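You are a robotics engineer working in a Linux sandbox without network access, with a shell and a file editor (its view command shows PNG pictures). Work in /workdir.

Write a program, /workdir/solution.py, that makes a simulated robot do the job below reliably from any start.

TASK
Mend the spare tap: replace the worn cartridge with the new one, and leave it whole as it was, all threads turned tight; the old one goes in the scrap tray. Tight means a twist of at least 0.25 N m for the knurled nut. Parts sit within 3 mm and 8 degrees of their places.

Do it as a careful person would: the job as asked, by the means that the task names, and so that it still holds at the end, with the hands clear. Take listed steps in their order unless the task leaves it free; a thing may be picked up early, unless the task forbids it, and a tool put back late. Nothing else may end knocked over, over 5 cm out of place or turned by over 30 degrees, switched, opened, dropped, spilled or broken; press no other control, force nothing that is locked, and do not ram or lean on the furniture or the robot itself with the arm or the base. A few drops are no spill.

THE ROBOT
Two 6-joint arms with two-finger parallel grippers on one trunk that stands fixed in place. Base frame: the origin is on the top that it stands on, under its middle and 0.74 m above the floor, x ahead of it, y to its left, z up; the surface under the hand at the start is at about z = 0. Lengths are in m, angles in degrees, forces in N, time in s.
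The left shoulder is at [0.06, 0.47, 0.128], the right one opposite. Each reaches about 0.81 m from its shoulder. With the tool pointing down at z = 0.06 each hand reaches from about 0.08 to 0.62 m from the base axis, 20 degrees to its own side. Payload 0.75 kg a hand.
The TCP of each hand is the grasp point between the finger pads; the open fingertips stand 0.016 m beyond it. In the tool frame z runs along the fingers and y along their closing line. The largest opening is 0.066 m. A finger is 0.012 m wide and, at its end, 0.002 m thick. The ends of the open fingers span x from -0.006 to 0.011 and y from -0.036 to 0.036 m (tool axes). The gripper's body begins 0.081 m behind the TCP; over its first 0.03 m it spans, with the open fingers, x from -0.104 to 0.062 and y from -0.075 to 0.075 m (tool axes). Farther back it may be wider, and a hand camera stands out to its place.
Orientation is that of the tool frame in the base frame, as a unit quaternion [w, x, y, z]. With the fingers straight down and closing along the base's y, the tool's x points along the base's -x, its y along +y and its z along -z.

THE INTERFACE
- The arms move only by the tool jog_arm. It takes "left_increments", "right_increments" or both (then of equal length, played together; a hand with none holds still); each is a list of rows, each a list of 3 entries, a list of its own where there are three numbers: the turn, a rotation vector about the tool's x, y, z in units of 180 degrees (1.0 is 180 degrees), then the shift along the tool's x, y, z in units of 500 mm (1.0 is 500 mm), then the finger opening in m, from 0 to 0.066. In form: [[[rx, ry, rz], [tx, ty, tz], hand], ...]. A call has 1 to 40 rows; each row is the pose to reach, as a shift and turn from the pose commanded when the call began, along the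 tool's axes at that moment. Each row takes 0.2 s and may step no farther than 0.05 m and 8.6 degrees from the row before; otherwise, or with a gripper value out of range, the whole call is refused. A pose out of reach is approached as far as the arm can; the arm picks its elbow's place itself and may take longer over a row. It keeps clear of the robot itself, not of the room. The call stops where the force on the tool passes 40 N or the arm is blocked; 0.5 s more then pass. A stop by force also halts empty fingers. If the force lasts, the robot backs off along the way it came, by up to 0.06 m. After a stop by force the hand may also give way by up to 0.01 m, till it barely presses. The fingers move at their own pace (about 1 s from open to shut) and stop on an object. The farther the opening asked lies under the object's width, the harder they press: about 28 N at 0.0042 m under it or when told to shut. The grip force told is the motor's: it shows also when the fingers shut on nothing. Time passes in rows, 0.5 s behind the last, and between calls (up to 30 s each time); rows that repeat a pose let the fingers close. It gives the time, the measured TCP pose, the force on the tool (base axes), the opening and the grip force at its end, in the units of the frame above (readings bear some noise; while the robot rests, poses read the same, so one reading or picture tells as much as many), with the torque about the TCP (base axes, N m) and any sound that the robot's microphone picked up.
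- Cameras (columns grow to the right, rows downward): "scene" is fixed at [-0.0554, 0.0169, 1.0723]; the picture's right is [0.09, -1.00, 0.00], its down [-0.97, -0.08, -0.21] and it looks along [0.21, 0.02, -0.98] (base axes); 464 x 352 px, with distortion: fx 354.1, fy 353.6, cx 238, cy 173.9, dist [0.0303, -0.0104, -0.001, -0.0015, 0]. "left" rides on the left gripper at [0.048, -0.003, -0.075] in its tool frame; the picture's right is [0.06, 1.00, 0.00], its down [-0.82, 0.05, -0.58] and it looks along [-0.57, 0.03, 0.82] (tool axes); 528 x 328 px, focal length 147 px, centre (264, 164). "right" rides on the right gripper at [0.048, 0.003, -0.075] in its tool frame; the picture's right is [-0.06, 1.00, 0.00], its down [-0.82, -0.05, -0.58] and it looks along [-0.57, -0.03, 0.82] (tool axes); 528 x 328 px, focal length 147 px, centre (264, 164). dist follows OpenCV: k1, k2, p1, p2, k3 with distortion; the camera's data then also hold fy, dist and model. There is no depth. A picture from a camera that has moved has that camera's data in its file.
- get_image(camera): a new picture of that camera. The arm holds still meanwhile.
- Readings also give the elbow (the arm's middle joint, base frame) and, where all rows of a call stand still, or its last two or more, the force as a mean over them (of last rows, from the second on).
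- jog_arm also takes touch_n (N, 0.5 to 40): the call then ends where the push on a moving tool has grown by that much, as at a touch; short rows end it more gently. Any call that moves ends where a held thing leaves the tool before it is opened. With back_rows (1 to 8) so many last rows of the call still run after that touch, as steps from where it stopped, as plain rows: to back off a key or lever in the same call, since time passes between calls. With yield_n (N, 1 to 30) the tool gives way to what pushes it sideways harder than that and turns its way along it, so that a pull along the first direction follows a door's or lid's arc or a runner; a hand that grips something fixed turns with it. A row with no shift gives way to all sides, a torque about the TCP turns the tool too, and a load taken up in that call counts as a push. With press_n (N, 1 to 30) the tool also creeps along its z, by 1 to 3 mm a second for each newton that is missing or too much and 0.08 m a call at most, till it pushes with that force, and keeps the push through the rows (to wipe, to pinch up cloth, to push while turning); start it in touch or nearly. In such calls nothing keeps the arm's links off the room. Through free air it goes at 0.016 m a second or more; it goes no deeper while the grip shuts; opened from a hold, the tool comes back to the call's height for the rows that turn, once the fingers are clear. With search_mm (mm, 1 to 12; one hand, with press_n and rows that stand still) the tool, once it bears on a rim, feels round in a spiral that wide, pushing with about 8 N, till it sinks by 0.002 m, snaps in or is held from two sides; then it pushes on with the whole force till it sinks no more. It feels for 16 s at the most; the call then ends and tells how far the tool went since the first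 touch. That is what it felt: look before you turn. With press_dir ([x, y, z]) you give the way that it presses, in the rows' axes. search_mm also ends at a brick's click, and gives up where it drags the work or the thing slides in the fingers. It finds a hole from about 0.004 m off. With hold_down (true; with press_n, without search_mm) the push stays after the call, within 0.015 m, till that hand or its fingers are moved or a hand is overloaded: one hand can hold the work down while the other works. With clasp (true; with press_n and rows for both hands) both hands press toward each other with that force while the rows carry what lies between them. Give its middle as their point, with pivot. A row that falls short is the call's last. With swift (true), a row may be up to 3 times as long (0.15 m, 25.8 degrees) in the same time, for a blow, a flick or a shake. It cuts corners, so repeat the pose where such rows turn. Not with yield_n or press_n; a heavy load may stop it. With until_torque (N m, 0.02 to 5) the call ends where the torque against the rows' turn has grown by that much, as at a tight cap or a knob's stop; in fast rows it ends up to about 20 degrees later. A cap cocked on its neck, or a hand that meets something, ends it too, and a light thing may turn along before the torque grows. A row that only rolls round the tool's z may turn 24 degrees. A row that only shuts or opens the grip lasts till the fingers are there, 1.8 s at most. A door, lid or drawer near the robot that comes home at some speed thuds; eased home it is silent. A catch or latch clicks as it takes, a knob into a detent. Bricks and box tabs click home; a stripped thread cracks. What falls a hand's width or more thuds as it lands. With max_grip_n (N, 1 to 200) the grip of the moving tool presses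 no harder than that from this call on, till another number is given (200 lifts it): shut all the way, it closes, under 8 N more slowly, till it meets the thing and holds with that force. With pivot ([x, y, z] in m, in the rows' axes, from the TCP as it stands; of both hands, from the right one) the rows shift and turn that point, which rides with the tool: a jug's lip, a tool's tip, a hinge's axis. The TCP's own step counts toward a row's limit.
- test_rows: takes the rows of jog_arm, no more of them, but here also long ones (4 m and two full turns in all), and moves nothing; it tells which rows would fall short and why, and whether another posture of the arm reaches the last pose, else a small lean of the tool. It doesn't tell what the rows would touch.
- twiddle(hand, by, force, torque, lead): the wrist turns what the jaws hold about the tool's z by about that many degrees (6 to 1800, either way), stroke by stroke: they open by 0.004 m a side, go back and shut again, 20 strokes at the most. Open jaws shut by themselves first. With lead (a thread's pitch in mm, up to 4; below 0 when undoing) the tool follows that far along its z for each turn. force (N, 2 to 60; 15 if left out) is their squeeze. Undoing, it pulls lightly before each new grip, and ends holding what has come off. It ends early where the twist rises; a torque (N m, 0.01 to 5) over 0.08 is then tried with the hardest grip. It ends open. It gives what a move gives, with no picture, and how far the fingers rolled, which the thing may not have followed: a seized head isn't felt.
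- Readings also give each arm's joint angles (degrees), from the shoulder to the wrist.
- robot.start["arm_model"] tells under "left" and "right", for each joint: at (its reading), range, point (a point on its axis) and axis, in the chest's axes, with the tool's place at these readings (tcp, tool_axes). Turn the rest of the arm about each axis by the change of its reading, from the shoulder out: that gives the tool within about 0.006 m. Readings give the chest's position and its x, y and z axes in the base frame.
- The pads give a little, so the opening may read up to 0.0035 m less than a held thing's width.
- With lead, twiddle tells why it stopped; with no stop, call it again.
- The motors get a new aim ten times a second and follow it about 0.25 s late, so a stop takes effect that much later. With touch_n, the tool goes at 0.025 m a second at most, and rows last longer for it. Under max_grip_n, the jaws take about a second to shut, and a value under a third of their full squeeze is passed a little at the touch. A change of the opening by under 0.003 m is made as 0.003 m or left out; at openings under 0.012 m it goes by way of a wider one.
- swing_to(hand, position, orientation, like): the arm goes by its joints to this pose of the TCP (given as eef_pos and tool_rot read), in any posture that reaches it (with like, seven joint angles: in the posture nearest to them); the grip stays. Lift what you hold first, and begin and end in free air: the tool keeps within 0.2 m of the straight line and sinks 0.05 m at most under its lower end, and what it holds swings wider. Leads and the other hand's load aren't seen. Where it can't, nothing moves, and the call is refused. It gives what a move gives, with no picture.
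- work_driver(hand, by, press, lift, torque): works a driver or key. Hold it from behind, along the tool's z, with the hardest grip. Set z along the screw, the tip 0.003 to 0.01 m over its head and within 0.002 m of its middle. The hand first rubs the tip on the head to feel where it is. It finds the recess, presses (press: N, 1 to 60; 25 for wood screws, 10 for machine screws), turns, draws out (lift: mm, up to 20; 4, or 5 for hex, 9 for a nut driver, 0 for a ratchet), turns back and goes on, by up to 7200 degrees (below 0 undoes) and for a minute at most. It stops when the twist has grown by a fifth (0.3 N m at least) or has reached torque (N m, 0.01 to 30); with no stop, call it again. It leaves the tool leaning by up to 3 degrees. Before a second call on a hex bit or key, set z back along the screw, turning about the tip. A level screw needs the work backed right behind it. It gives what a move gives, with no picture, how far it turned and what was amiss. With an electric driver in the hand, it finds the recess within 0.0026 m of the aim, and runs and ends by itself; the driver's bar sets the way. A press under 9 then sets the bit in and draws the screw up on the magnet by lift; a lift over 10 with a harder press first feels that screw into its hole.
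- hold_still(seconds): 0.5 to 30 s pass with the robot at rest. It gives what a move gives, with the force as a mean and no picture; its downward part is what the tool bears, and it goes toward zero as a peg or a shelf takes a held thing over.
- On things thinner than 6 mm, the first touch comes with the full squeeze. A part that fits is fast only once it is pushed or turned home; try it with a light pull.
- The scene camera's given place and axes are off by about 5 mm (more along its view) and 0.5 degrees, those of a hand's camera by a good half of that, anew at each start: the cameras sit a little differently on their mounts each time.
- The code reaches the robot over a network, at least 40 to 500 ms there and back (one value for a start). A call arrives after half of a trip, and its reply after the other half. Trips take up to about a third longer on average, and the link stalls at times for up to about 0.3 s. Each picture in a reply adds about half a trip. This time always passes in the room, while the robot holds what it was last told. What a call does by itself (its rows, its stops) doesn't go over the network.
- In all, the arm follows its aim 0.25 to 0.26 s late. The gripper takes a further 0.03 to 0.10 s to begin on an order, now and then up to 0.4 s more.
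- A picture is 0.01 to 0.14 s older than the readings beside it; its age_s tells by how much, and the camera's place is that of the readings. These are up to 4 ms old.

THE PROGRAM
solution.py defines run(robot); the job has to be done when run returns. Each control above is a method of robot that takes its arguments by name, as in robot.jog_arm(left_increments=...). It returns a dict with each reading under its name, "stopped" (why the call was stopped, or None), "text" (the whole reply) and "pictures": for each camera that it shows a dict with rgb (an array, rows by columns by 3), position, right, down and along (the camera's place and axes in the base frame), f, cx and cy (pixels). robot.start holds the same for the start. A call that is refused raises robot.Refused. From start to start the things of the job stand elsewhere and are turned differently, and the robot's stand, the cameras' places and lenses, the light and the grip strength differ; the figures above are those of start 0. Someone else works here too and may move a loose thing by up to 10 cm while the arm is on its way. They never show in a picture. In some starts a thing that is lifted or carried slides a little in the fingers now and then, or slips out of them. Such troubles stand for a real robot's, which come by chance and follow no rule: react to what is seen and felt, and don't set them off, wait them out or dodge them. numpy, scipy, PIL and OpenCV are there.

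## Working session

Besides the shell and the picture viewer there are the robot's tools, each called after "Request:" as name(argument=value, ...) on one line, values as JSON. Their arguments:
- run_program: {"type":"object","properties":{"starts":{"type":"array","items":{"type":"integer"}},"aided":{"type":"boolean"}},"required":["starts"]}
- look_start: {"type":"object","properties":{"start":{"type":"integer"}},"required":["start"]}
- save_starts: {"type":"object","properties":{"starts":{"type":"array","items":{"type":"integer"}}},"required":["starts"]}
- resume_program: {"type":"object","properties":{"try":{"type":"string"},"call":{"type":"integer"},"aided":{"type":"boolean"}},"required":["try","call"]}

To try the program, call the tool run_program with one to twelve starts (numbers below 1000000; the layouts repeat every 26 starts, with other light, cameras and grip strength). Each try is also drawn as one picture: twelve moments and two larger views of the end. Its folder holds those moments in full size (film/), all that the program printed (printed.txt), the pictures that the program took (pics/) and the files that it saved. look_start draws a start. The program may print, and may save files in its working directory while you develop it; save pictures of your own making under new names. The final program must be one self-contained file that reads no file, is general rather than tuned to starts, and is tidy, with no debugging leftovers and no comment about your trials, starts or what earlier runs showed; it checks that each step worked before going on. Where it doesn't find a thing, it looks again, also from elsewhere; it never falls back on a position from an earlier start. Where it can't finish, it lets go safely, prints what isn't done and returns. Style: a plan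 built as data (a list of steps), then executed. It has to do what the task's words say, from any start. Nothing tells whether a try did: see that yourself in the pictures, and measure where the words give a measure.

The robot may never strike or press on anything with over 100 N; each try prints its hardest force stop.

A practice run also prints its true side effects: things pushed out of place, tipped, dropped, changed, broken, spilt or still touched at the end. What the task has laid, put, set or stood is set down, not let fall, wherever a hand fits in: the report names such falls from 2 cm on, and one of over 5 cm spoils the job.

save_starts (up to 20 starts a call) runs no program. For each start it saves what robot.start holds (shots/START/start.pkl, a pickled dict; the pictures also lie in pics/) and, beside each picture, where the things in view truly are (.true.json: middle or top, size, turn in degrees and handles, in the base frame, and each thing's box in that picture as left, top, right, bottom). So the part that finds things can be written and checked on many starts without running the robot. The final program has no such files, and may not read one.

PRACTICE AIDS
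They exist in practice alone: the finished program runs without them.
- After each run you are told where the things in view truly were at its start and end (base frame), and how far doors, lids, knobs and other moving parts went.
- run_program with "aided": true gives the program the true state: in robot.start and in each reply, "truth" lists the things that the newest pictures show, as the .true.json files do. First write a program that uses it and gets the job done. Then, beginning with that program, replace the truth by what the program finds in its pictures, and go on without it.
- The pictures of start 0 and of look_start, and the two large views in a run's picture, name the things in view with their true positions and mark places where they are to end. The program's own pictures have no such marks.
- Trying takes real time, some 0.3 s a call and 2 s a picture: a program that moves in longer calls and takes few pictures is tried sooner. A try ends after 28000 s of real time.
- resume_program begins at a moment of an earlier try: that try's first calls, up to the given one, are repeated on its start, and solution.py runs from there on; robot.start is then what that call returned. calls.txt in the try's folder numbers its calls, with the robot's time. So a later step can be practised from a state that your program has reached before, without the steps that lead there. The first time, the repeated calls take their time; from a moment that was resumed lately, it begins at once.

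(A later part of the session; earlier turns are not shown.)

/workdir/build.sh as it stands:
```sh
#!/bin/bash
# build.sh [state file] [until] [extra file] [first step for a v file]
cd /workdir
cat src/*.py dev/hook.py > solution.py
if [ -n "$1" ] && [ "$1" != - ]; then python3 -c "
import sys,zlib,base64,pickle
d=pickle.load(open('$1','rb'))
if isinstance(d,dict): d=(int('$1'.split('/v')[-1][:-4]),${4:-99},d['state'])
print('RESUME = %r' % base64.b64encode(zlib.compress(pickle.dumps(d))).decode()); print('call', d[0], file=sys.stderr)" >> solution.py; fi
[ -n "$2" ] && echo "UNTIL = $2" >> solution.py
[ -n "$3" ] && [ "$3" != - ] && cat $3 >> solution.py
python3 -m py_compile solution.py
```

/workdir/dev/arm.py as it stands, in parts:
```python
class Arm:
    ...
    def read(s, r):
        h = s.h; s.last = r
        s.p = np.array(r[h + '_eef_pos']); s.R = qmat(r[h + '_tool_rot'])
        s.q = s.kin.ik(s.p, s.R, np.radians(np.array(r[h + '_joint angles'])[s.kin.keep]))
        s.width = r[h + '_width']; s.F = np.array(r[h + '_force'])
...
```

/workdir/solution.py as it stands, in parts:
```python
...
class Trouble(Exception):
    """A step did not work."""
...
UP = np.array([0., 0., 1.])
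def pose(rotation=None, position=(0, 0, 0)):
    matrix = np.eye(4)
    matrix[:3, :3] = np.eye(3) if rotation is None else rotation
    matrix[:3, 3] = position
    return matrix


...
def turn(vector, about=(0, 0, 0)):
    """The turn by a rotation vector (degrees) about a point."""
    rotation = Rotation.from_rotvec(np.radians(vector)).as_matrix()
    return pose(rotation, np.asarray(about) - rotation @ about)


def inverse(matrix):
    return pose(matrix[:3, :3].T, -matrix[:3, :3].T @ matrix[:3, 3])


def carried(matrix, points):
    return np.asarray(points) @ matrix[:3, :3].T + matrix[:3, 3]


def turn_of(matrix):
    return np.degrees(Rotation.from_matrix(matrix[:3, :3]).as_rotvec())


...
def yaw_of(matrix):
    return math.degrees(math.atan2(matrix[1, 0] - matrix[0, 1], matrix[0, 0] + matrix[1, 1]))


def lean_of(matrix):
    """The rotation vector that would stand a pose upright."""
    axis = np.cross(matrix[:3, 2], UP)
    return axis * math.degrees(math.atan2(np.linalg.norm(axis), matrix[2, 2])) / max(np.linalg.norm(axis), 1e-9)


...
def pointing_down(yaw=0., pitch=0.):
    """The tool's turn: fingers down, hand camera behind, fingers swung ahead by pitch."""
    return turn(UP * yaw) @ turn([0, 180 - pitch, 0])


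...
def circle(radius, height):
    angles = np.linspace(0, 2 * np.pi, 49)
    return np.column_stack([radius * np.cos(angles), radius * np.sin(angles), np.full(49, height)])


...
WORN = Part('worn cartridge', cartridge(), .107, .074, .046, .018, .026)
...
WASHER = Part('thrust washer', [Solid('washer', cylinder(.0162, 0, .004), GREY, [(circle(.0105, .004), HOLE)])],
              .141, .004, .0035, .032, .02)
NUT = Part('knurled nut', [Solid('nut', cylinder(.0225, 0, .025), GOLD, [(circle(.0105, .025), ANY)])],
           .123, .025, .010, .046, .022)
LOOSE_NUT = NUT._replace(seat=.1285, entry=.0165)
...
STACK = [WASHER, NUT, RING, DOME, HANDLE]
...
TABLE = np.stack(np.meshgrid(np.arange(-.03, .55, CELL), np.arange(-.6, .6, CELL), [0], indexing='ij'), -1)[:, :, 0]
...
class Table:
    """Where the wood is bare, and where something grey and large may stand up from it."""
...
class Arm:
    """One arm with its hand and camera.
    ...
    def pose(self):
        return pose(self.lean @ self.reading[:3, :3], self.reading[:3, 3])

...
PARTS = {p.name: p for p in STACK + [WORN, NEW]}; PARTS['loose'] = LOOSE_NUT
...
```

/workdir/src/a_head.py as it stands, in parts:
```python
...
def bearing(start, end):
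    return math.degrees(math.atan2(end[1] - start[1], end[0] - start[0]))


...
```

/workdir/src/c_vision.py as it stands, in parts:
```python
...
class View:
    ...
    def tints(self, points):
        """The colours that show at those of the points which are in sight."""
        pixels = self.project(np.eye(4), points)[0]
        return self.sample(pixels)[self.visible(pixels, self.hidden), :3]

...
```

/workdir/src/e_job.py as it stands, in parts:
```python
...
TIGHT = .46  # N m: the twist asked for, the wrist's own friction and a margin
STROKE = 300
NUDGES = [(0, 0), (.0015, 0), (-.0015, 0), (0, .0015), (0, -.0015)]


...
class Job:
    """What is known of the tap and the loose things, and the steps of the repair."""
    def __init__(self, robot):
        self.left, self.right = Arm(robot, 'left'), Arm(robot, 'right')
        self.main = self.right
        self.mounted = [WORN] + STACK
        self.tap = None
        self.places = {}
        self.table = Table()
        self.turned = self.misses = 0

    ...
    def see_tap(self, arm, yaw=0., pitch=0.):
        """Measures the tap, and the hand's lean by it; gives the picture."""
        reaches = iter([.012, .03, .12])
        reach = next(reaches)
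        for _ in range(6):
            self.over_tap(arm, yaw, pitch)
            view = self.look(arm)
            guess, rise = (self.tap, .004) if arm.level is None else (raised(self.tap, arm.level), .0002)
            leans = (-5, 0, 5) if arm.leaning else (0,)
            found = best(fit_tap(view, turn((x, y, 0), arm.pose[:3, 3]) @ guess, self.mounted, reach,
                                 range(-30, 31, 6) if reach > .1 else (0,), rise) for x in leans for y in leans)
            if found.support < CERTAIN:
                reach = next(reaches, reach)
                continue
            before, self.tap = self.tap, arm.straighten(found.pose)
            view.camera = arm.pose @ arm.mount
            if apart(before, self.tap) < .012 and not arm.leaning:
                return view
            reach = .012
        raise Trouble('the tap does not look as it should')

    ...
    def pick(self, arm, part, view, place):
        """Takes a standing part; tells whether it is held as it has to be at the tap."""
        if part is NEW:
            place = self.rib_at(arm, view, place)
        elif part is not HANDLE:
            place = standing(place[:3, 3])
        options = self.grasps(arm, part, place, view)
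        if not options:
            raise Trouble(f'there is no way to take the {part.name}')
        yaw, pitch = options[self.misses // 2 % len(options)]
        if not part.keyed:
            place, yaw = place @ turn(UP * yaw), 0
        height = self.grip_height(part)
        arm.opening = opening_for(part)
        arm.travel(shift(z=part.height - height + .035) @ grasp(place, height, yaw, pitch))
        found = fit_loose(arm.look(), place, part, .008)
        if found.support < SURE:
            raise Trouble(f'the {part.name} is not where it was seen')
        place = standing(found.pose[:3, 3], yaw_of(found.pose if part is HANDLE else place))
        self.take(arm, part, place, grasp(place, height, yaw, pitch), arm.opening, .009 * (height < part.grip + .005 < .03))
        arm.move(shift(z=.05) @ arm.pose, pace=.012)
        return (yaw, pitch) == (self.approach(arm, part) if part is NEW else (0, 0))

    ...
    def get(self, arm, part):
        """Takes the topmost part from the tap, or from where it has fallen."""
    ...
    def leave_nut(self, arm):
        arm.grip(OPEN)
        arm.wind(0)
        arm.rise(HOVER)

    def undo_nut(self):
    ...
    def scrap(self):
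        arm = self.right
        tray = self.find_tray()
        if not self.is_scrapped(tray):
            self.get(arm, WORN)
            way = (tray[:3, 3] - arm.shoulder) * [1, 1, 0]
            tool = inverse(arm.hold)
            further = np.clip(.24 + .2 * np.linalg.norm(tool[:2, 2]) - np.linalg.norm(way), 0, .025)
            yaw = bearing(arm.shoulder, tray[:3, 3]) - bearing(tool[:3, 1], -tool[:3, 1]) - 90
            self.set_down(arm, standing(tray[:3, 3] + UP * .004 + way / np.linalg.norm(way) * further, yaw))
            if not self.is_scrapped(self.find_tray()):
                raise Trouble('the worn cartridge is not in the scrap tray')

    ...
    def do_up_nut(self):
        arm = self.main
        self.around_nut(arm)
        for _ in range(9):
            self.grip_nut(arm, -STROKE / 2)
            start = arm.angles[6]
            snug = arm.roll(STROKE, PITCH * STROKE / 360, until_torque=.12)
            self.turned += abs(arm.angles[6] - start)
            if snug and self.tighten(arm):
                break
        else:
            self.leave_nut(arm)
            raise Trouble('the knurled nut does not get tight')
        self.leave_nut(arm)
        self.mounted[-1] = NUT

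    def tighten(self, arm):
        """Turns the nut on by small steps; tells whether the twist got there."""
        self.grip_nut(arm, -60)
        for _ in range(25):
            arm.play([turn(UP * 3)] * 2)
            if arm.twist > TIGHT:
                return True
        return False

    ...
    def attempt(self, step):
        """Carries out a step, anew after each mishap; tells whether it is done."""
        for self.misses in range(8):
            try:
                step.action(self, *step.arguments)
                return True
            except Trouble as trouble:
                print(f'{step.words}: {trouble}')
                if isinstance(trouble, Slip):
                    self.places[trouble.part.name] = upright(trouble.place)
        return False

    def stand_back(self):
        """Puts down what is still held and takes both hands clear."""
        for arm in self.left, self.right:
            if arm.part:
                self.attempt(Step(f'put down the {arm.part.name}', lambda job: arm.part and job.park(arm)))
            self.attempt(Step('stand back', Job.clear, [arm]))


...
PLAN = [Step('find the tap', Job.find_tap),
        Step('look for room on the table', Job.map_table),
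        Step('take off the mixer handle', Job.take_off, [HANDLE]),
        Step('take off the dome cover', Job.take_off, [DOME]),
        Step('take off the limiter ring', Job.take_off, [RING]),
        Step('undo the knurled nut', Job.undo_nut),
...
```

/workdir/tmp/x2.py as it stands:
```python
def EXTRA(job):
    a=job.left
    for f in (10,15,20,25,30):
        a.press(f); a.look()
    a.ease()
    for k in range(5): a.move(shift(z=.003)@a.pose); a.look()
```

```bash
cd /workdir && python3 - <<'EOF'
import re
p='src/e_job.py'; s=open(p).read()
def rep(a,b):
    global s
    assert s.count(a)==1,(s.count(a),a)
    s=s.replace(a,b)
rep("""        self.main = self.right
        self.mounted = [WORN] + STACK
""","""        self.refusal = robot.Refused
        self.main = self.right  # the arm that works on the tap
        self.eye = None  # the arm that has last measured it
        self.mounted = [WORN] + STACK
""")
rep("""            view.camera = arm.pose @ arm.mount
            if apart""","""            view.camera, self.eye = arm.pose @ arm.mount, arm
            if apart""")
rep("arm.opening, .009 * (height < part.grip + .005 < .03))","arm.opening, .009 if part.height < .05 else 0.)")
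rep("yaw = bearing(arm.shoulder, tray[:3, 3]) - bearing(tool[:3, 1], -tool[:3, 1]) - 90","yaw = bearing(arm.shoulder, tray[:3, 3]) - yaw_of(tool @ inverse(pointing_down()))")
rep("""            except Trouble as trouble:
                print(f'{step.words}: {trouble}')""","""            except (Trouble, self.refusal) as trouble:
                print(f'{step.words}: {trouble}')""")
rep("""            if snug and self.tighten(arm):
                break
        else:
            self.leave_nut(arm)
            raise Trouble('the knurled nut does not get tight')
        self.leave_nut(arm)
        self.mounted[-1] = NUT

    def tighten(self, arm):
""","""            if snug and self.tighten(arm, TIGHT if self.turned > THREAD else TIGHT / 2):
                break
        else:
            self.leave_nut(arm)
            raise Trouble('the knurled nut does not get tight')
        self.leave_nut(arm)
        if self.turned <= THREAD:
            self.undo_nut()
            raise Trouble('the knurled nut has jammed on its thread')
        self.mounted[-1] = NUT

    def tighten(self, arm, twist):
""")
rep("if arm.twist > TIGHT:","if arm.twist > twist:")
rep("STROKE = 300\n","STROKE = 300\nTHREAD = 900  # a nut that stops after less of a turn is not down on the cartridge\n")
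open(p,'w').write(s)
EOF
cat > dev/hook.py <<'EOF'


import pickle, time, base64, zlib, traceback, random
np.set_printoptions(precision=1, suppress=True, linewidth=220, floatmode='fixed')
LOGF = open('log.txt', 'w')
def log(*a): print(*a, file=LOGF, flush=True)
_print = print
def print(*a): log('!!', *a); _print('#%d' % JOB[0].left.robot.n, *a)
CALLS = []
class Spy:
    def __init__(s, robot, n=0): s.r = robot; s.n = n; s.start = robot.start; s.Refused = robot.Refused; s.pic = None; s.truth = None; s.clock = 0
    def __getattr__(s, name):
        def call(**kw):
            s.n += 1; r = getattr(s.r, name)(**kw); s.kw = {k: v for k, v in kw.items() if 'increments' not in k}
            if name == 'get_image': s.pic = r['pictures'][kw['camera']]; s.truth = r.get('truth')
            if name in ('jog_arm', 'hold_still'): CALLS.append((s.n, {k: v[-1] if 'increments' in k else v for k, v in kw.items()}, {k: v for k, v in r.items() if k not in ('pictures', 'truth')}))
            if name == 'test_rows': log('  #%d test' % s.n, r['text'][:200])
            s.clock = r.get('clock', s.clock)
            return r
        return call
def brief(a, tag=''):
    L = a.reply; h = a.side; P = a.pose
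    extra = [l for l in L['text'].split('\n') if not l.startswith(('left_', 'right_', 'chest', 'clock', 'right joints', 'left joints', 'stops so far'))]
    log('  #%d %.0fs %s%s' % (a.robot.n, L['clock'], h[0], tag), P[:3, 3] * 1000, 'yaw %.1f' % yaw_of(P @ inverse(pointing_down())), 'lean', lean_of(P @ turn([180, 0, 0]))[:2], 'F', L[h + '_force'], 'Tz', L[h + '_ft_torque'][2], 'w %.1f' % (L[h + '_width'] * 1000), 'g', L[h + '_grip_force'], a.robot.kw or '', extra or '')
_note = Arm.note
def note(a, r):
    _note(a, r)
    if hasattr(a, 'mount'): brief(a)
Arm.note = note
_look = Arm.look
JOB = [None]
NAMED = dict(PARTS, loose=LOOSE_NUT)
def pname(p): return 'loose' if p is LOOSE_NUT else p.name
def state(job):
    d = {k: v for k, v in job.__dict__.items() if k not in ('refusal', 'left', 'right', 'main', 'table', 'mounted', 'eye')}
    d['main'] = job.main.side; d['eye'] = job.eye and job.eye.side; d['mounted'] = [pname(p) for p in job.mounted]; d['table'] = {k: np.packbits(v) for k, v in job.table.__dict__.items()}
    for h in ('left', 'right'): d[h] = {k: (pname(v) if k == 'part' and v else v) for k, v in getattr(job, h).__dict__.items() if k not in ('robot', 'reply')}
    return d
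def restore(robot, d):
    job = Job.__new__(Job); job.__dict__.update(d); job.refusal = robot.Refused
    for h in ('left', 'right'):
        a = Arm.__new__(Arm); a.level = None; a.__dict__.update(d[h]); a.robot = robot; a.part = NAMED.get(a.part); setattr(job, h, a)
    job.main = getattr(job, d['main']); job.eye = d['eye'] and getattr(job, d['eye']); job.mounted = [NAMED[n] for n in d['mounted']]; job.table = Table()
    for k, v in d['table'].items(): setattr(job.table, k, np.unpackbits(v)[:TABLE[..., 0].size].reshape(TABLE.shape[:2]).astype(bool))
    return job
LAST = {}
def look(a):
    v = _look(a); s = a.robot; LAST['arm'] = a
    pickle.dump(dict(pic=s.pic, truth=s.truth, side=a.side, pose=a.pose, mount=a.mount, width=a.width, state=state(JOB[0]) if JOB[0] else None), open('v%03d.pkl' % s.n, 'wb'))
    log('  #%d look' % s.n, '; '.join('%s %s y%s t%s' % (t['name'].split()[-1] if 'cartridge' not in t['name'] else t['name'].split()[0], [round(x * 1000) for x in t['centre']], t.get('yaw'), t.get('tilt')) for t in s.truth or [] if 'centre' in t and t['name'].split()[-1] not in ('leaflet', 'napkin', 'basket') and t['name'] != 'parts tray'))
    return v
Arm.look = look
def logged(name):
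    f = globals()[name]
    def g(*a, **k):
        r = f(*a, **k); P = r.pose
        log('     %s %.2f' % (name, r.support), P[:3, 3] * 1000, 'yaw %.1f' % yaw_of(P), 'lean', lean_of(P)[:2], *(['top', carried(P, UP * .15) * 1000, 'armlean', turn_of(pose(LAST['arm'].lean))[:2]] if name == 'fit_tap' else []))
        FITS.append((LAST['arm'].robot.n, name, P, r.support, [x.name for x in a if isinstance(x, Part)])); pickle.dump(FITS, open('fits.pkl', 'wb'))
        return r
    globals()[name] = g
FITS = []
for _n in [n for n in globals() if n.startswith(('fit_', 'rib_')) and n != 'fit_near']: logged(_n)
def traced(name):
    f = getattr(Job, name)
    def g(job, *a, **k):
        log('   > %s' % name, *[x.name if isinstance(x, Part) else x.side for x in a if isinstance(x, (Part, Arm))])
        r = f(job, *a, **k)
        if name in ('has_washer', 'seat', 'fetch', 'tighten', 'is_scrapped'): log('   < %s' % name, r)
        if name == 'grasps': log('   < grasps', r[:4])
        if name == 'has_washer': log('     tint %.3f' % np.median(a[0].tints(carried(a[1], circle(.0135, WASHER.height)))[:, 0]))
        return r
    setattr(Job, name, g)
for _n in 'see_tap has_washer find_on_tap find_loose take pull release set_down park grasps pick fetch aim seat check_top tighten is_scrapped'.split(): traced(_n)
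RESUME = None; UNTIL = 99; EXTRA = None
def run(robot):
    first = 0
    if RESUME:
        n, first, d = pickle.loads(zlib.decompress(base64.b64decode(RESUME))); robot = Spy(robot, n); job = restore(robot, d)
    else:
        robot = Spy(robot); job = Job(robot)
    JOB[0] = job
    try:
        for number, step in list(enumerate(PLAN))[first:UNTIL]:
            log('== step %d at call %d: %s' % (number, robot.n, step.words)); pickle.dump((robot.n, number, state(job)), open('s%02d.pkl' % number, 'wb'))
            if not job.attempt(step):
                print('GAVE UP'); break
        pickle.dump((robot.n, min(UNTIL, len(PLAN)), state(job)), open('s%02d.pkl' % min(UNTIL, len(PLAN)), 'wb'))
        if EXTRA: EXTRA(job)
        elif UNTIL == 99: job.stand_back()
    except Exception:
        log(traceback.format_exc()); _print(traceback.format_exc()[-900:])
    pickle.dump((CALLS, robot.start.get('arm_model')), open('calls.pkl', 'wb'))
    _print('END', robot.n, 'clock %.0f' % robot.clock)
EOF
./build.sh && python3 -m pyflakes solution.py 2>/dev/null; python3 - <<'EOF'
# a poor man's undefined-name check
import ast,builtins
src=open('/workdir/solution.py').read()
t=ast.parse(src)
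defined=set(dir(builtins))
for n in ast.walk(t):
    if isinstance(n,(ast.FunctionDef,ast.ClassDef)): defined.add(n.name)
    if isinstance(n,ast.Name) and isinstance(n.ctx,ast.Store): defined.add(n.id)
    if isinstance(n,ast.arg): defined.add(n.arg)
    if isinstance(n,ast.alias): defined.add((n.asname or n.name).split('.')[0])
    if isinstance(n,ast.ExceptHandler) and n.name: defined.add(n.name)
print({n.id for n in ast.walk(t) if isinstance(n,ast.Name) and n.id not in defined})
EOF
cat lg; ls /workdir; ls /workdir/tries 2>/dev/null | tail -5
```

```text
set()
#!/bin/bash
# lg run_dir [keep words]: the log, with only the named things of the truth
python3 - "$@" <<'P'
import sys,re,glob
d=glob.glob('/workdir/runs/%s*'%sys.argv[1])[0]; keep=sys.argv[2].split(',') if len(sys.argv)>2 else []
lo,hi=(int(sys.argv[3]),int(sys.argv[4])) if len(sys.argv)>4 else (0,9999); n=0
for l in open(d+'/log.txt'):
    l=l.rstrip(); m=re.match(r'\s*#(\d+)',l)
    if m: n=int(m.group(1))
    if not lo<=n<=hi: continue
    if ' look ' in l:
        a,b=l.split(' look ',1); l=a+' look '+'; '.join(t for t in b.split('; ') if t.split(' ')[0] in keep)
    l=re.sub(r", 'press_dir': \[[^]]*\]",'',l)
    print(re.sub(r' +',' ',l).replace('[ ','[')[:330])
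P
__pycache__
build.sh
dev
lg
pics
runs
shots
solution.py
src
src_v020
src_v030
start0
tmp
```

Request:
run_program(starts=[62,63,64,65], aided=true)

```text
start 62: the program crashed; ended at 0 s after 0 calls; force stops 0; side effects: none; picture: runs/031_start62/film.png
truly, at the start (base frame, m): spare tap middle [0.211, -0.009, 0.067], turned -113.0 degrees; new cartridge middle [0.071, 0.21, 0.041], turned -115.0 degrees; mixer handle middle [0.21, -0.008, 0.177], turned -113.0 degrees; dome cover middle [0.238, -0.02, 0.139], turned -113.0 degrees; scrap tray top [0.156, -0.22, 0.004], turned -105.0 degrees; leaflet middle [0.45, 0.011, 0.133], turned -88.0 degrees; scrap tray middle [0.156, -0.22, 0.013], turned -105.0 degrees; parts tray middle [0.138, 0.245, 0.006], turned -115.0 degrees
truly, at the end (base frame, m): spare tap middle [0.211, -0.009, 0.067], turned -113.0 degrees; new cartridge middle [0.071, 0.21, 0.041], turned -115.0 degrees; mixer handle middle [0.21, -0.008, 0.177], turned -113.0 degrees; dome cover middle [0.238, -0.02, 0.139], turned -113.0 degrees; scrap tray top [0.156, -0.22, 0.004], turned -105.0 degrees; leaflet middle [0.45, 0.011, 0.133], turned -88.0 degrees; scrap tray middle [0.156, -0.22, 0.013], turned -105.0 degrees; parts tray middle [0.138, 0.245, 0.006], turned -115.0 degrees
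Traceback (most recent call last):
  File "solution.py", line 1371, in run
    log('== step %d at call %d: %s' % (number, robot.n, step.words)); pickle.dump((robot.n, number, state(job)), open('s%02d.pkl' % number, 'wb'))
    ~~~^^^^^^^^^^^^^^^^^^^^^^^^^^^^^^^^^^^^^^^^^^^^^^^^^^^^^^^^^^^^^
  File "solution.py", line 1293, in log
    def log(*a): print(*a, file=LOGF, flush=True)
                 ~~~~~^^^^^^^^^^^^^^^^^^^^^^^^^^^
TypeError: print() got an unexpected keyword argument 'file'

During handling of the above exception, another exception occurred:

Traceback (most recent call last):
  File "solution.py", line 1378, in run
    log(traceback.format_exc()); _print(traceback.format_exc()[-900:])
    ~~~^^^^^^^^^^^^^^^^^^^^^^^^
  File "solution.py", line 1293, in log
    def log(*a): print(*a, file=LOGF, flush=True)
                 ~~~~~^^^^^^^^^^^^^^^^^^^^^^^^^^^
TypeError: print() got an unexpected keyword argument 'file'

start 63: the program crashed; ended at 0 s after 0 calls; force stops 0; side effects: none; picture: runs/031_start63/film.png
truly, at the start (base frame, m): spare tap middle [0.155, -0.048, 0.067], turned -92.0 degrees; new cartridge middle [0.062, 0.189, 0.041], turned -115.0 degrees; mixer handle middle [0.154, -0.048, 0.177], turned -92.0 degrees; dome cover middle [0.184, -0.049, 0.139], turned -92.0 degrees; scrap tray top [0.135, -0.235, 0.004], turned -63.0 degrees; scrap tray middle [0.135, -0.235, 0.013], turned -63.0 degrees; napkin middle [0.373, -0.533, 0.027], its own corners [[0.411, -0.531, 0.006], [0.45, -0.594, 0.025], [0.287, -0.662, 0.007], [0.294, -0.414, 0.044]], 36% lying open; linen basket middle [0.37, -0.555, 0.033], turned -90.0 degrees; leaflet middle [0.433, 0.019, 0.133], turned -101.0 degrees; parts tray middle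 [0.129, 0.224, 0.006], turned -115.0 degrees
truly, at the end (base frame, m): spare tap middle [0.155, -0.048, 0.067], turned -92.0 degrees; new cartridge middle [0.062, 0.189, 0.041], turned -115.0 degrees; mixer handle middle [0.154, -0.048, 0.177], turned -92.0 degrees; dome cover middle [0.184, -0.049, 0.139], turned -92.0 degrees; scrap tray top [0.135, -0.235, 0.004], turned -63.0 degrees; scrap tray middle [0.135, -0.235, 0.013], turned -63.0 degrees; napkin middle [0.373, -0.533, 0.027], its own corners [[0.411, -0.531, 0.006], [0.45, -0.594, 0.025], [0.287, -0.662, 0.007], [0.294, -0.414, 0.044]], 36% lying open; linen basket middle [0.37, -0.555, 0.033], turned -90.0 degrees; leaflet middle [0.433, 0.019, 0.133], turned -101.0 degrees; parts tray middle [0.129, 0.224, 0.006], turned -115.0 degrees
Traceback (most recent call last):
  File "solution.py", line 1371, in run
    log('== step %d at call %d: %s' % (number, robot.n, step.words)); pickle.dump((robot.n, number, state(job)), open('s%02d.pkl' % number, 'wb'))
    ~~~^^^^^^^^^^^^^^^^^^^^^^^^^^^^^^^^^^^^^^^^^^^^^^^^^^^^^^^^^^^^^
  File "solution.py", line 1293, in log
    def log(*a): print(*a, file=LOGF, flush=True)
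                 ~~~~~^^^^^^^^^^^^^^^^^^^^^^^^^^^
TypeError: print() got an unexpected keyword argument 'file'

During handling of the above exception, another exception occurred:

Traceback (most recent call last):
  File "solution.py", line 1378, in run
    log(traceback.format_exc()); _print(traceback.format_exc()[-900:])
    ~~~^^^^^^^^^^^^^^^^^^^^^^^^
  File "solution.py", line 1293, in log
    def log(*a): print(*a, file=LOGF, flush=True)
                 ~~~~~^^^^^^^^^^^^^^^^^^^^^^^^^^^
TypeError: print() got an unexpected keyword argument 'file'

start 64: the program crashed; ended at 0 s after 0 calls; force stops 0; side effects: none; picture: runs/031_start64/film.png
truly, at the start (base frame, m): spare tap middle [0.142, -0.125, 0.067], turned -92.0 degrees; new cartridge middle [0.094, 0.107, 0.041], turned -105.0 degrees; mixer handle middle [0.141, -0.124, 0.177], turned -92.0 degrees; dome cover middle [0.172, -0.126, 0.139], turned -92.0 degrees; scrap tray top [0.174, -0.319, 0.004], turned -100.0 degrees; scrap tray middle [0.174, -0.319, 0.013], turned -100.0 degrees; napkin middle [0.372, -0.633, 0.027], its own corners [[0.411, -0.631, 0.006], [0.45, -0.694, 0.025], [0.287, -0.762, 0.007], [0.294, -0.514, 0.044]], 36% lying open; leaflet middle [0.456, -0.089, 0.133], turned -92.0 degrees; linen basket middle [0.37, -0.655, 0.033], turned -90.0 degrees
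truly, at the end (base frame, m): spare tap middle [0.142, -0.125, 0.067], turned -92.0 degrees; new cartridge middle [0.094, 0.107, 0.041], turned -105.0 degrees; mixer handle middle [0.141, -0.124, 0.177], turned -92.0 degrees; dome cover middle [0.172, -0.126, 0.139], turned -92.0 degrees; scrap tray top [0.174, -0.319, 0.004], turned -100.0 degrees; scrap tray middle [0.174, -0.319, 0.013], turned -100.0 degrees; napkin middle [0.372, -0.633, 0.027], its own corners [[0.411, -0.631, 0.006], [0.45, -0.694, 0.025], [0.287, -0.762, 0.007], [0.294, -0.514, 0.044]], 36% lying open; leaflet middle [0.456, -0.089, 0.133], turned -92.0 degrees; linen basket middle [0.37, -0.655, 0.033], turned -90.0 degrees
Traceback (most recent call last):
  File "solution.py", line 1371, in run
    log('== step %d at call %d: %s' % (number, robot.n, step.words)); pickle.dump((robot.n, number, state(job)), open('s%02d.pkl' % number, 'wb'))
    ~~~^^^^^^^^^^^^^^^^^^^^^^^^^^^^^^^^^^^^^^^^^^^^^^^^^^^^^^^^^^^^^
  File "solution.py", line 1293, in log
    def log(*a): print(*a, file=LOGF, flush=True)
                 ~~~~~^^^^^^^^^^^^^^^^^^^^^^^^^^^
TypeError: print() got an unexpected keyword argument 'file'

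During handling of the above exception, another exception occurred:

Traceback (most recent call last):
  File "solution.py", line 1378, in run
    log(traceback.format_exc()); _print(traceback.format_exc()[-900:])
    ~~~^^^^^^^^^^^^^^^^^^^^^^^^
  File "solution.py", line 1293, in log
    def log(*a): print(*a, file=LOGF, flush=True)
                 ~~~~~^^^^^^^^^^^^^^^^^^^^^^^^^^^
TypeError: print() got an unexpected keyword argument 'file'

start 65: the program crashed; ended at 0 s after 0 calls; force stops 0; side effects: none; picture: runs/031_start65/film.png
truly, at the start (base frame, m): spare tap middle [0.192, -0.05, 0.067], turned -88.0 degrees; new cartridge middle [0.066, 0.191, 0.041], turned -106.0 degrees; mixer handle middle [0.191, -0.05, 0.177], turned -88.0 degrees; dome cover middle [0.221, -0.049, 0.139], turned -88.0 degrees; scrap tray top [0.149, -0.225, 0.004], turned -79.0 degrees; scrap tray middle [0.149, -0.225, 0.013], turned -79.0 degrees; leaflet middle [0.455, -0.019, 0.133], turned -85.0 degrees; napkin middle [0.373, -0.533, 0.027], its own corners [[0.411, -0.531, 0.006], [0.45, -0.594, 0.025], [0.287, -0.662, 0.007], [0.294, -0.414, 0.044]], 36% lying open; linen basket middle [0.37, -0.555, 0.033], turned -90.0 degrees; parts tray middle [0.127, 0.236, 0.006], turned -106.0 degrees
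truly, at the end (base frame, m): spare tap middle [0.192, -0.05, 0.067], turned -88.0 degrees; new cartridge middle [0.066, 0.191, 0.041], turned -106.0 degrees; mixer handle middle [0.191, -0.05, 0.177], turned -88.0 degrees; dome cover middle [0.221, -0.049, 0.139], turned -88.0 degrees; scrap tray top [0.149, -0.225, 0.004], turned -79.0 degrees; scrap tray middle [0.149, -0.225, 0.013], turned -79.0 degrees; leaflet middle [0.455, -0.019, 0.133], turned -85.0 degrees; napkin middle [0.373, -0.533, 0.027], its own corners [[0.411, -0.531, 0.006], [0.45, -0.594, 0.025], [0.287, -0.662, 0.007], [0.294, -0.414, 0.044]], 36% lying open; linen basket middle [0.37, -0.555, 0.033], turned -90.0 degrees; parts tray middle [0.127, 0.236, 0.006], turned -106.0 degrees
Traceback (most recent call last):
  File "solution.py", line 1371, in run
    log('== step %d at call %d: %s' % (number, robot.n, step.words)); pickle.dump((robot.n, number, state(job)), open('s%02d.pkl' % number, 'wb'))
    ~~~^^^^^^^^^^^^^^^^^^^^^^^^^^^^^^^^^^^^^^^^^^^^^^^^^^^^^^^^^^^^^
  File "solution.py", line 1293, in log
    def log(*a): print(*a, file=LOGF, flush=True)
                 ~~~~~^^^^^^^^^^^^^^^^^^^^^^^^^^^
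TypeError: print() got an unexpected keyword argument 'file'

During handling of the above exception, another exception occurred:

Traceback (most recent call last):
  File "solution.py", line 1378, in run
    log(traceback.format_exc()); _print(traceback.format_exc()[-900:])
    ~~~^^^^^^^^^^^^^^^^^^^^^^^^
  File "solution.py", line 1293, in log
    def log(*a): print(*a, file=LOGF, flush=True)
                 ~~~~~^^^^^^^^^^^^^^^^^^^^^^^^^^^
TypeError: print() got an unexpected keyword argument 'file'
```

```bash
cd /workdir && python3 - <<'EOF'
p='dev/hook.py'; s=open(p).read()
s=s.replace("def log(*a): print(*a, file=LOGF, flush=True)\n_print = print\n","_print = print\ndef log(*a): _print(*a, file=LOGF, flush=True)\n")
open(p,'w').write(s)
EOF
./build.sh
```

```text
(no output)
```

Request:
run_program(starts=[62,63,64], aided=true)

```text
start 62: the program ran to its end; ended at 1184 s after 993 calls; force stops 0; side effects: none; picture: runs/032_start62/film.png
truly, at the start (base frame, m): spare tap middle [0.211, -0.009, 0.067], turned -113.0 degrees; new cartridge middle [0.071, 0.21, 0.041], turned -115.0 degrees; mixer handle middle [0.21, -0.008, 0.177], turned -113.0 degrees; dome cover middle [0.238, -0.02, 0.139], turned -113.0 degrees; scrap tray top [0.156, -0.22, 0.004], turned -105.0 degrees; leaflet middle [0.45, 0.011, 0.133], turned -88.0 degrees; scrap tray middle [0.156, -0.22, 0.013], turned -105.0 degrees; parts tray middle [0.138, 0.245, 0.006], turned -115.0 degrees
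truly, at the end (base frame, m): spare tap middle [0.211, -0.009, 0.067], turned -113.0 degrees; new cartridge middle [0.237, -0.02, 0.144], turned -113.0 degrees; mixer handle middle [0.209, -0.008, 0.177], turned -113.0 degrees; knurled nut middle [0.238, -0.02, 0.135], turned -72.0 degrees; dome cover middle [0.238, -0.02, 0.139], turned -115.0 degrees; worn cartridge middle [0.161, -0.222, 0.041], turned -117.0 degrees; scrap tray top [0.156, -0.22, 0.004], turned -105.0 degrees; napkin middle [0.372, -0.533, 0.027], its own corners [[0.411, -0.531, 0.006], [0.45, -0.594, 0.025], [0.287, -0.662, 0.007], [0.294, -0.414, 0.044]], 36% lying open; linen basket middle [0.37, -0.555, 0.033], turned -90.0 degrees; parts tray middle [0.138, 0.245, 0.006], turned -115.0 degrees; scrap tray middle [0.156, -0.22, 0.013], turned -105.0 degrees
#818 put on the dome cover: the dome cover does not go on
END 993 clock 1184

start 63: the program ran to its end; ended at 828 s after 713 calls; force stops 0; side effects: none; picture: runs/032_start63/film.png
truly, at the start (base frame, m): spare tap middle [0.155, -0.048, 0.067], turned -92.0 degrees; new cartridge middle [0.062, 0.189, 0.041], turned -115.0 degrees; mixer handle middle [0.154, -0.048, 0.177], turned -92.0 degrees; dome cover middle [0.184, -0.049, 0.139], turned -92.0 degrees; scrap tray top [0.135, -0.235, 0.004], turned -63.0 degrees; scrap tray middle [0.135, -0.235, 0.013], turned -63.0 degrees; napkin middle [0.373, -0.533, 0.027], its own corners [[0.411, -0.531, 0.006], [0.45, -0.594, 0.025], [0.287, -0.662, 0.007], [0.294, -0.414, 0.044]], 36% lying open; linen basket middle [0.37, -0.555, 0.033], turned -90.0 degrees; leaflet middle [0.433, 0.019, 0.133], turned -101.0 degrees; parts tray middle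 [0.129, 0.224, 0.006], turned -115.0 degrees
truly, at the end (base frame, m): spare tap middle [0.157, -0.049, 0.067], turned -94.0 degrees; new cartridge middle [0.185, -0.051, 0.144], turned -95.0 degrees; mixer handle middle [0.156, -0.048, 0.177], turned -95.0 degrees; knurled nut middle [0.186, -0.051, 0.135], turned -54.0 degrees; dome cover middle [0.186, -0.051, 0.139], turned -79.0 degrees; worn cartridge middle [0.133, -0.239, 0.041], turned -96.0 degrees; scrap tray top [0.135, -0.235, 0.004], turned -63.0 degrees; napkin middle [0.373, -0.533, 0.027], its own corners [[0.411, -0.531, 0.006], [0.45, -0.594, 0.025], [0.287, -0.662, 0.007], [0.294, -0.414, 0.044]], 36% lying open; linen basket middle [0.37, -0.555, 0.033], turned -90.0 degrees; scrap tray middle [0.135, -0.235, 0.013], turned -63.0 degrees; parts tray middle [0.129, 0.224, 0.006], turned -115.0 degrees; leaflet middle [0.433, 0.019, 0.133], turned -101.0 degrees
END 713 clock 828

start 64: the program ran to its end; ended at 934 s after 724 calls; force stops 0; side effects: none; picture: runs/032_start64/film.png
truly, at the start (base frame, m): spare tap middle [0.142, -0.125, 0.067], turned -92.0 degrees; new cartridge middle [0.094, 0.107, 0.041], turned -105.0 degrees; mixer handle middle [0.141, -0.124, 0.177], turned -92.0 degrees; dome cover middle [0.172, -0.126, 0.139], turned -92.0 degrees; scrap tray top [0.174, -0.319, 0.004], turned -100.0 degrees; scrap tray middle [0.174, -0.319, 0.013], turned -100.0 degrees; napkin middle [0.372, -0.633, 0.027], its own corners [[0.411, -0.631, 0.006], [0.45, -0.694, 0.025], [0.287, -0.762, 0.007], [0.294, -0.514, 0.044]], 36% lying open; leaflet middle [0.456, -0.089, 0.133], turned -92.0 degrees; linen basket middle [0.37, -0.655,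 0.033], turned -90.0 degrees
truly, at the end (base frame, m): spare tap middle [0.142, -0.125, 0.067], turned -92.0 degrees; new cartridge middle [0.17, -0.125, 0.144], turned -94.0 degrees; limiter ring middle [0.172, -0.126, 0.152], turned -32.0 degrees; mixer handle middle [0.141, -0.123, 0.177], turned -94.0 degrees; knurled nut middle [0.171, -0.126, 0.135], turned -56.0 degrees; dome cover middle [0.171, -0.126, 0.139], turned -92.0 degrees; worn cartridge middle [0.19, -0.294, 0.041], turned -108.0 degrees; scrap tray top [0.174, -0.319, 0.004], turned -100.0 degrees; scrap tray middle [0.174, -0.319, 0.013], turned -100.0 degrees; napkin middle [0.372, -0.633, 0.027], its own corners [[0.411, -0.631, 0.006], [0.45, -0.694, 0.025], [0.287, -0.762, 0.007], [0.294, -0.514, 0.044]], 36% lying open; linen basket middle [0.37, -0.655, 0.033], turned -90.0 degrees; parts tray middle [0.154, 0.154, 0.006], turned -105.0 degrees; leaflet middle [0.46, -0.088, 0.133], turned -91.0 degrees
END 724 clock 934
```

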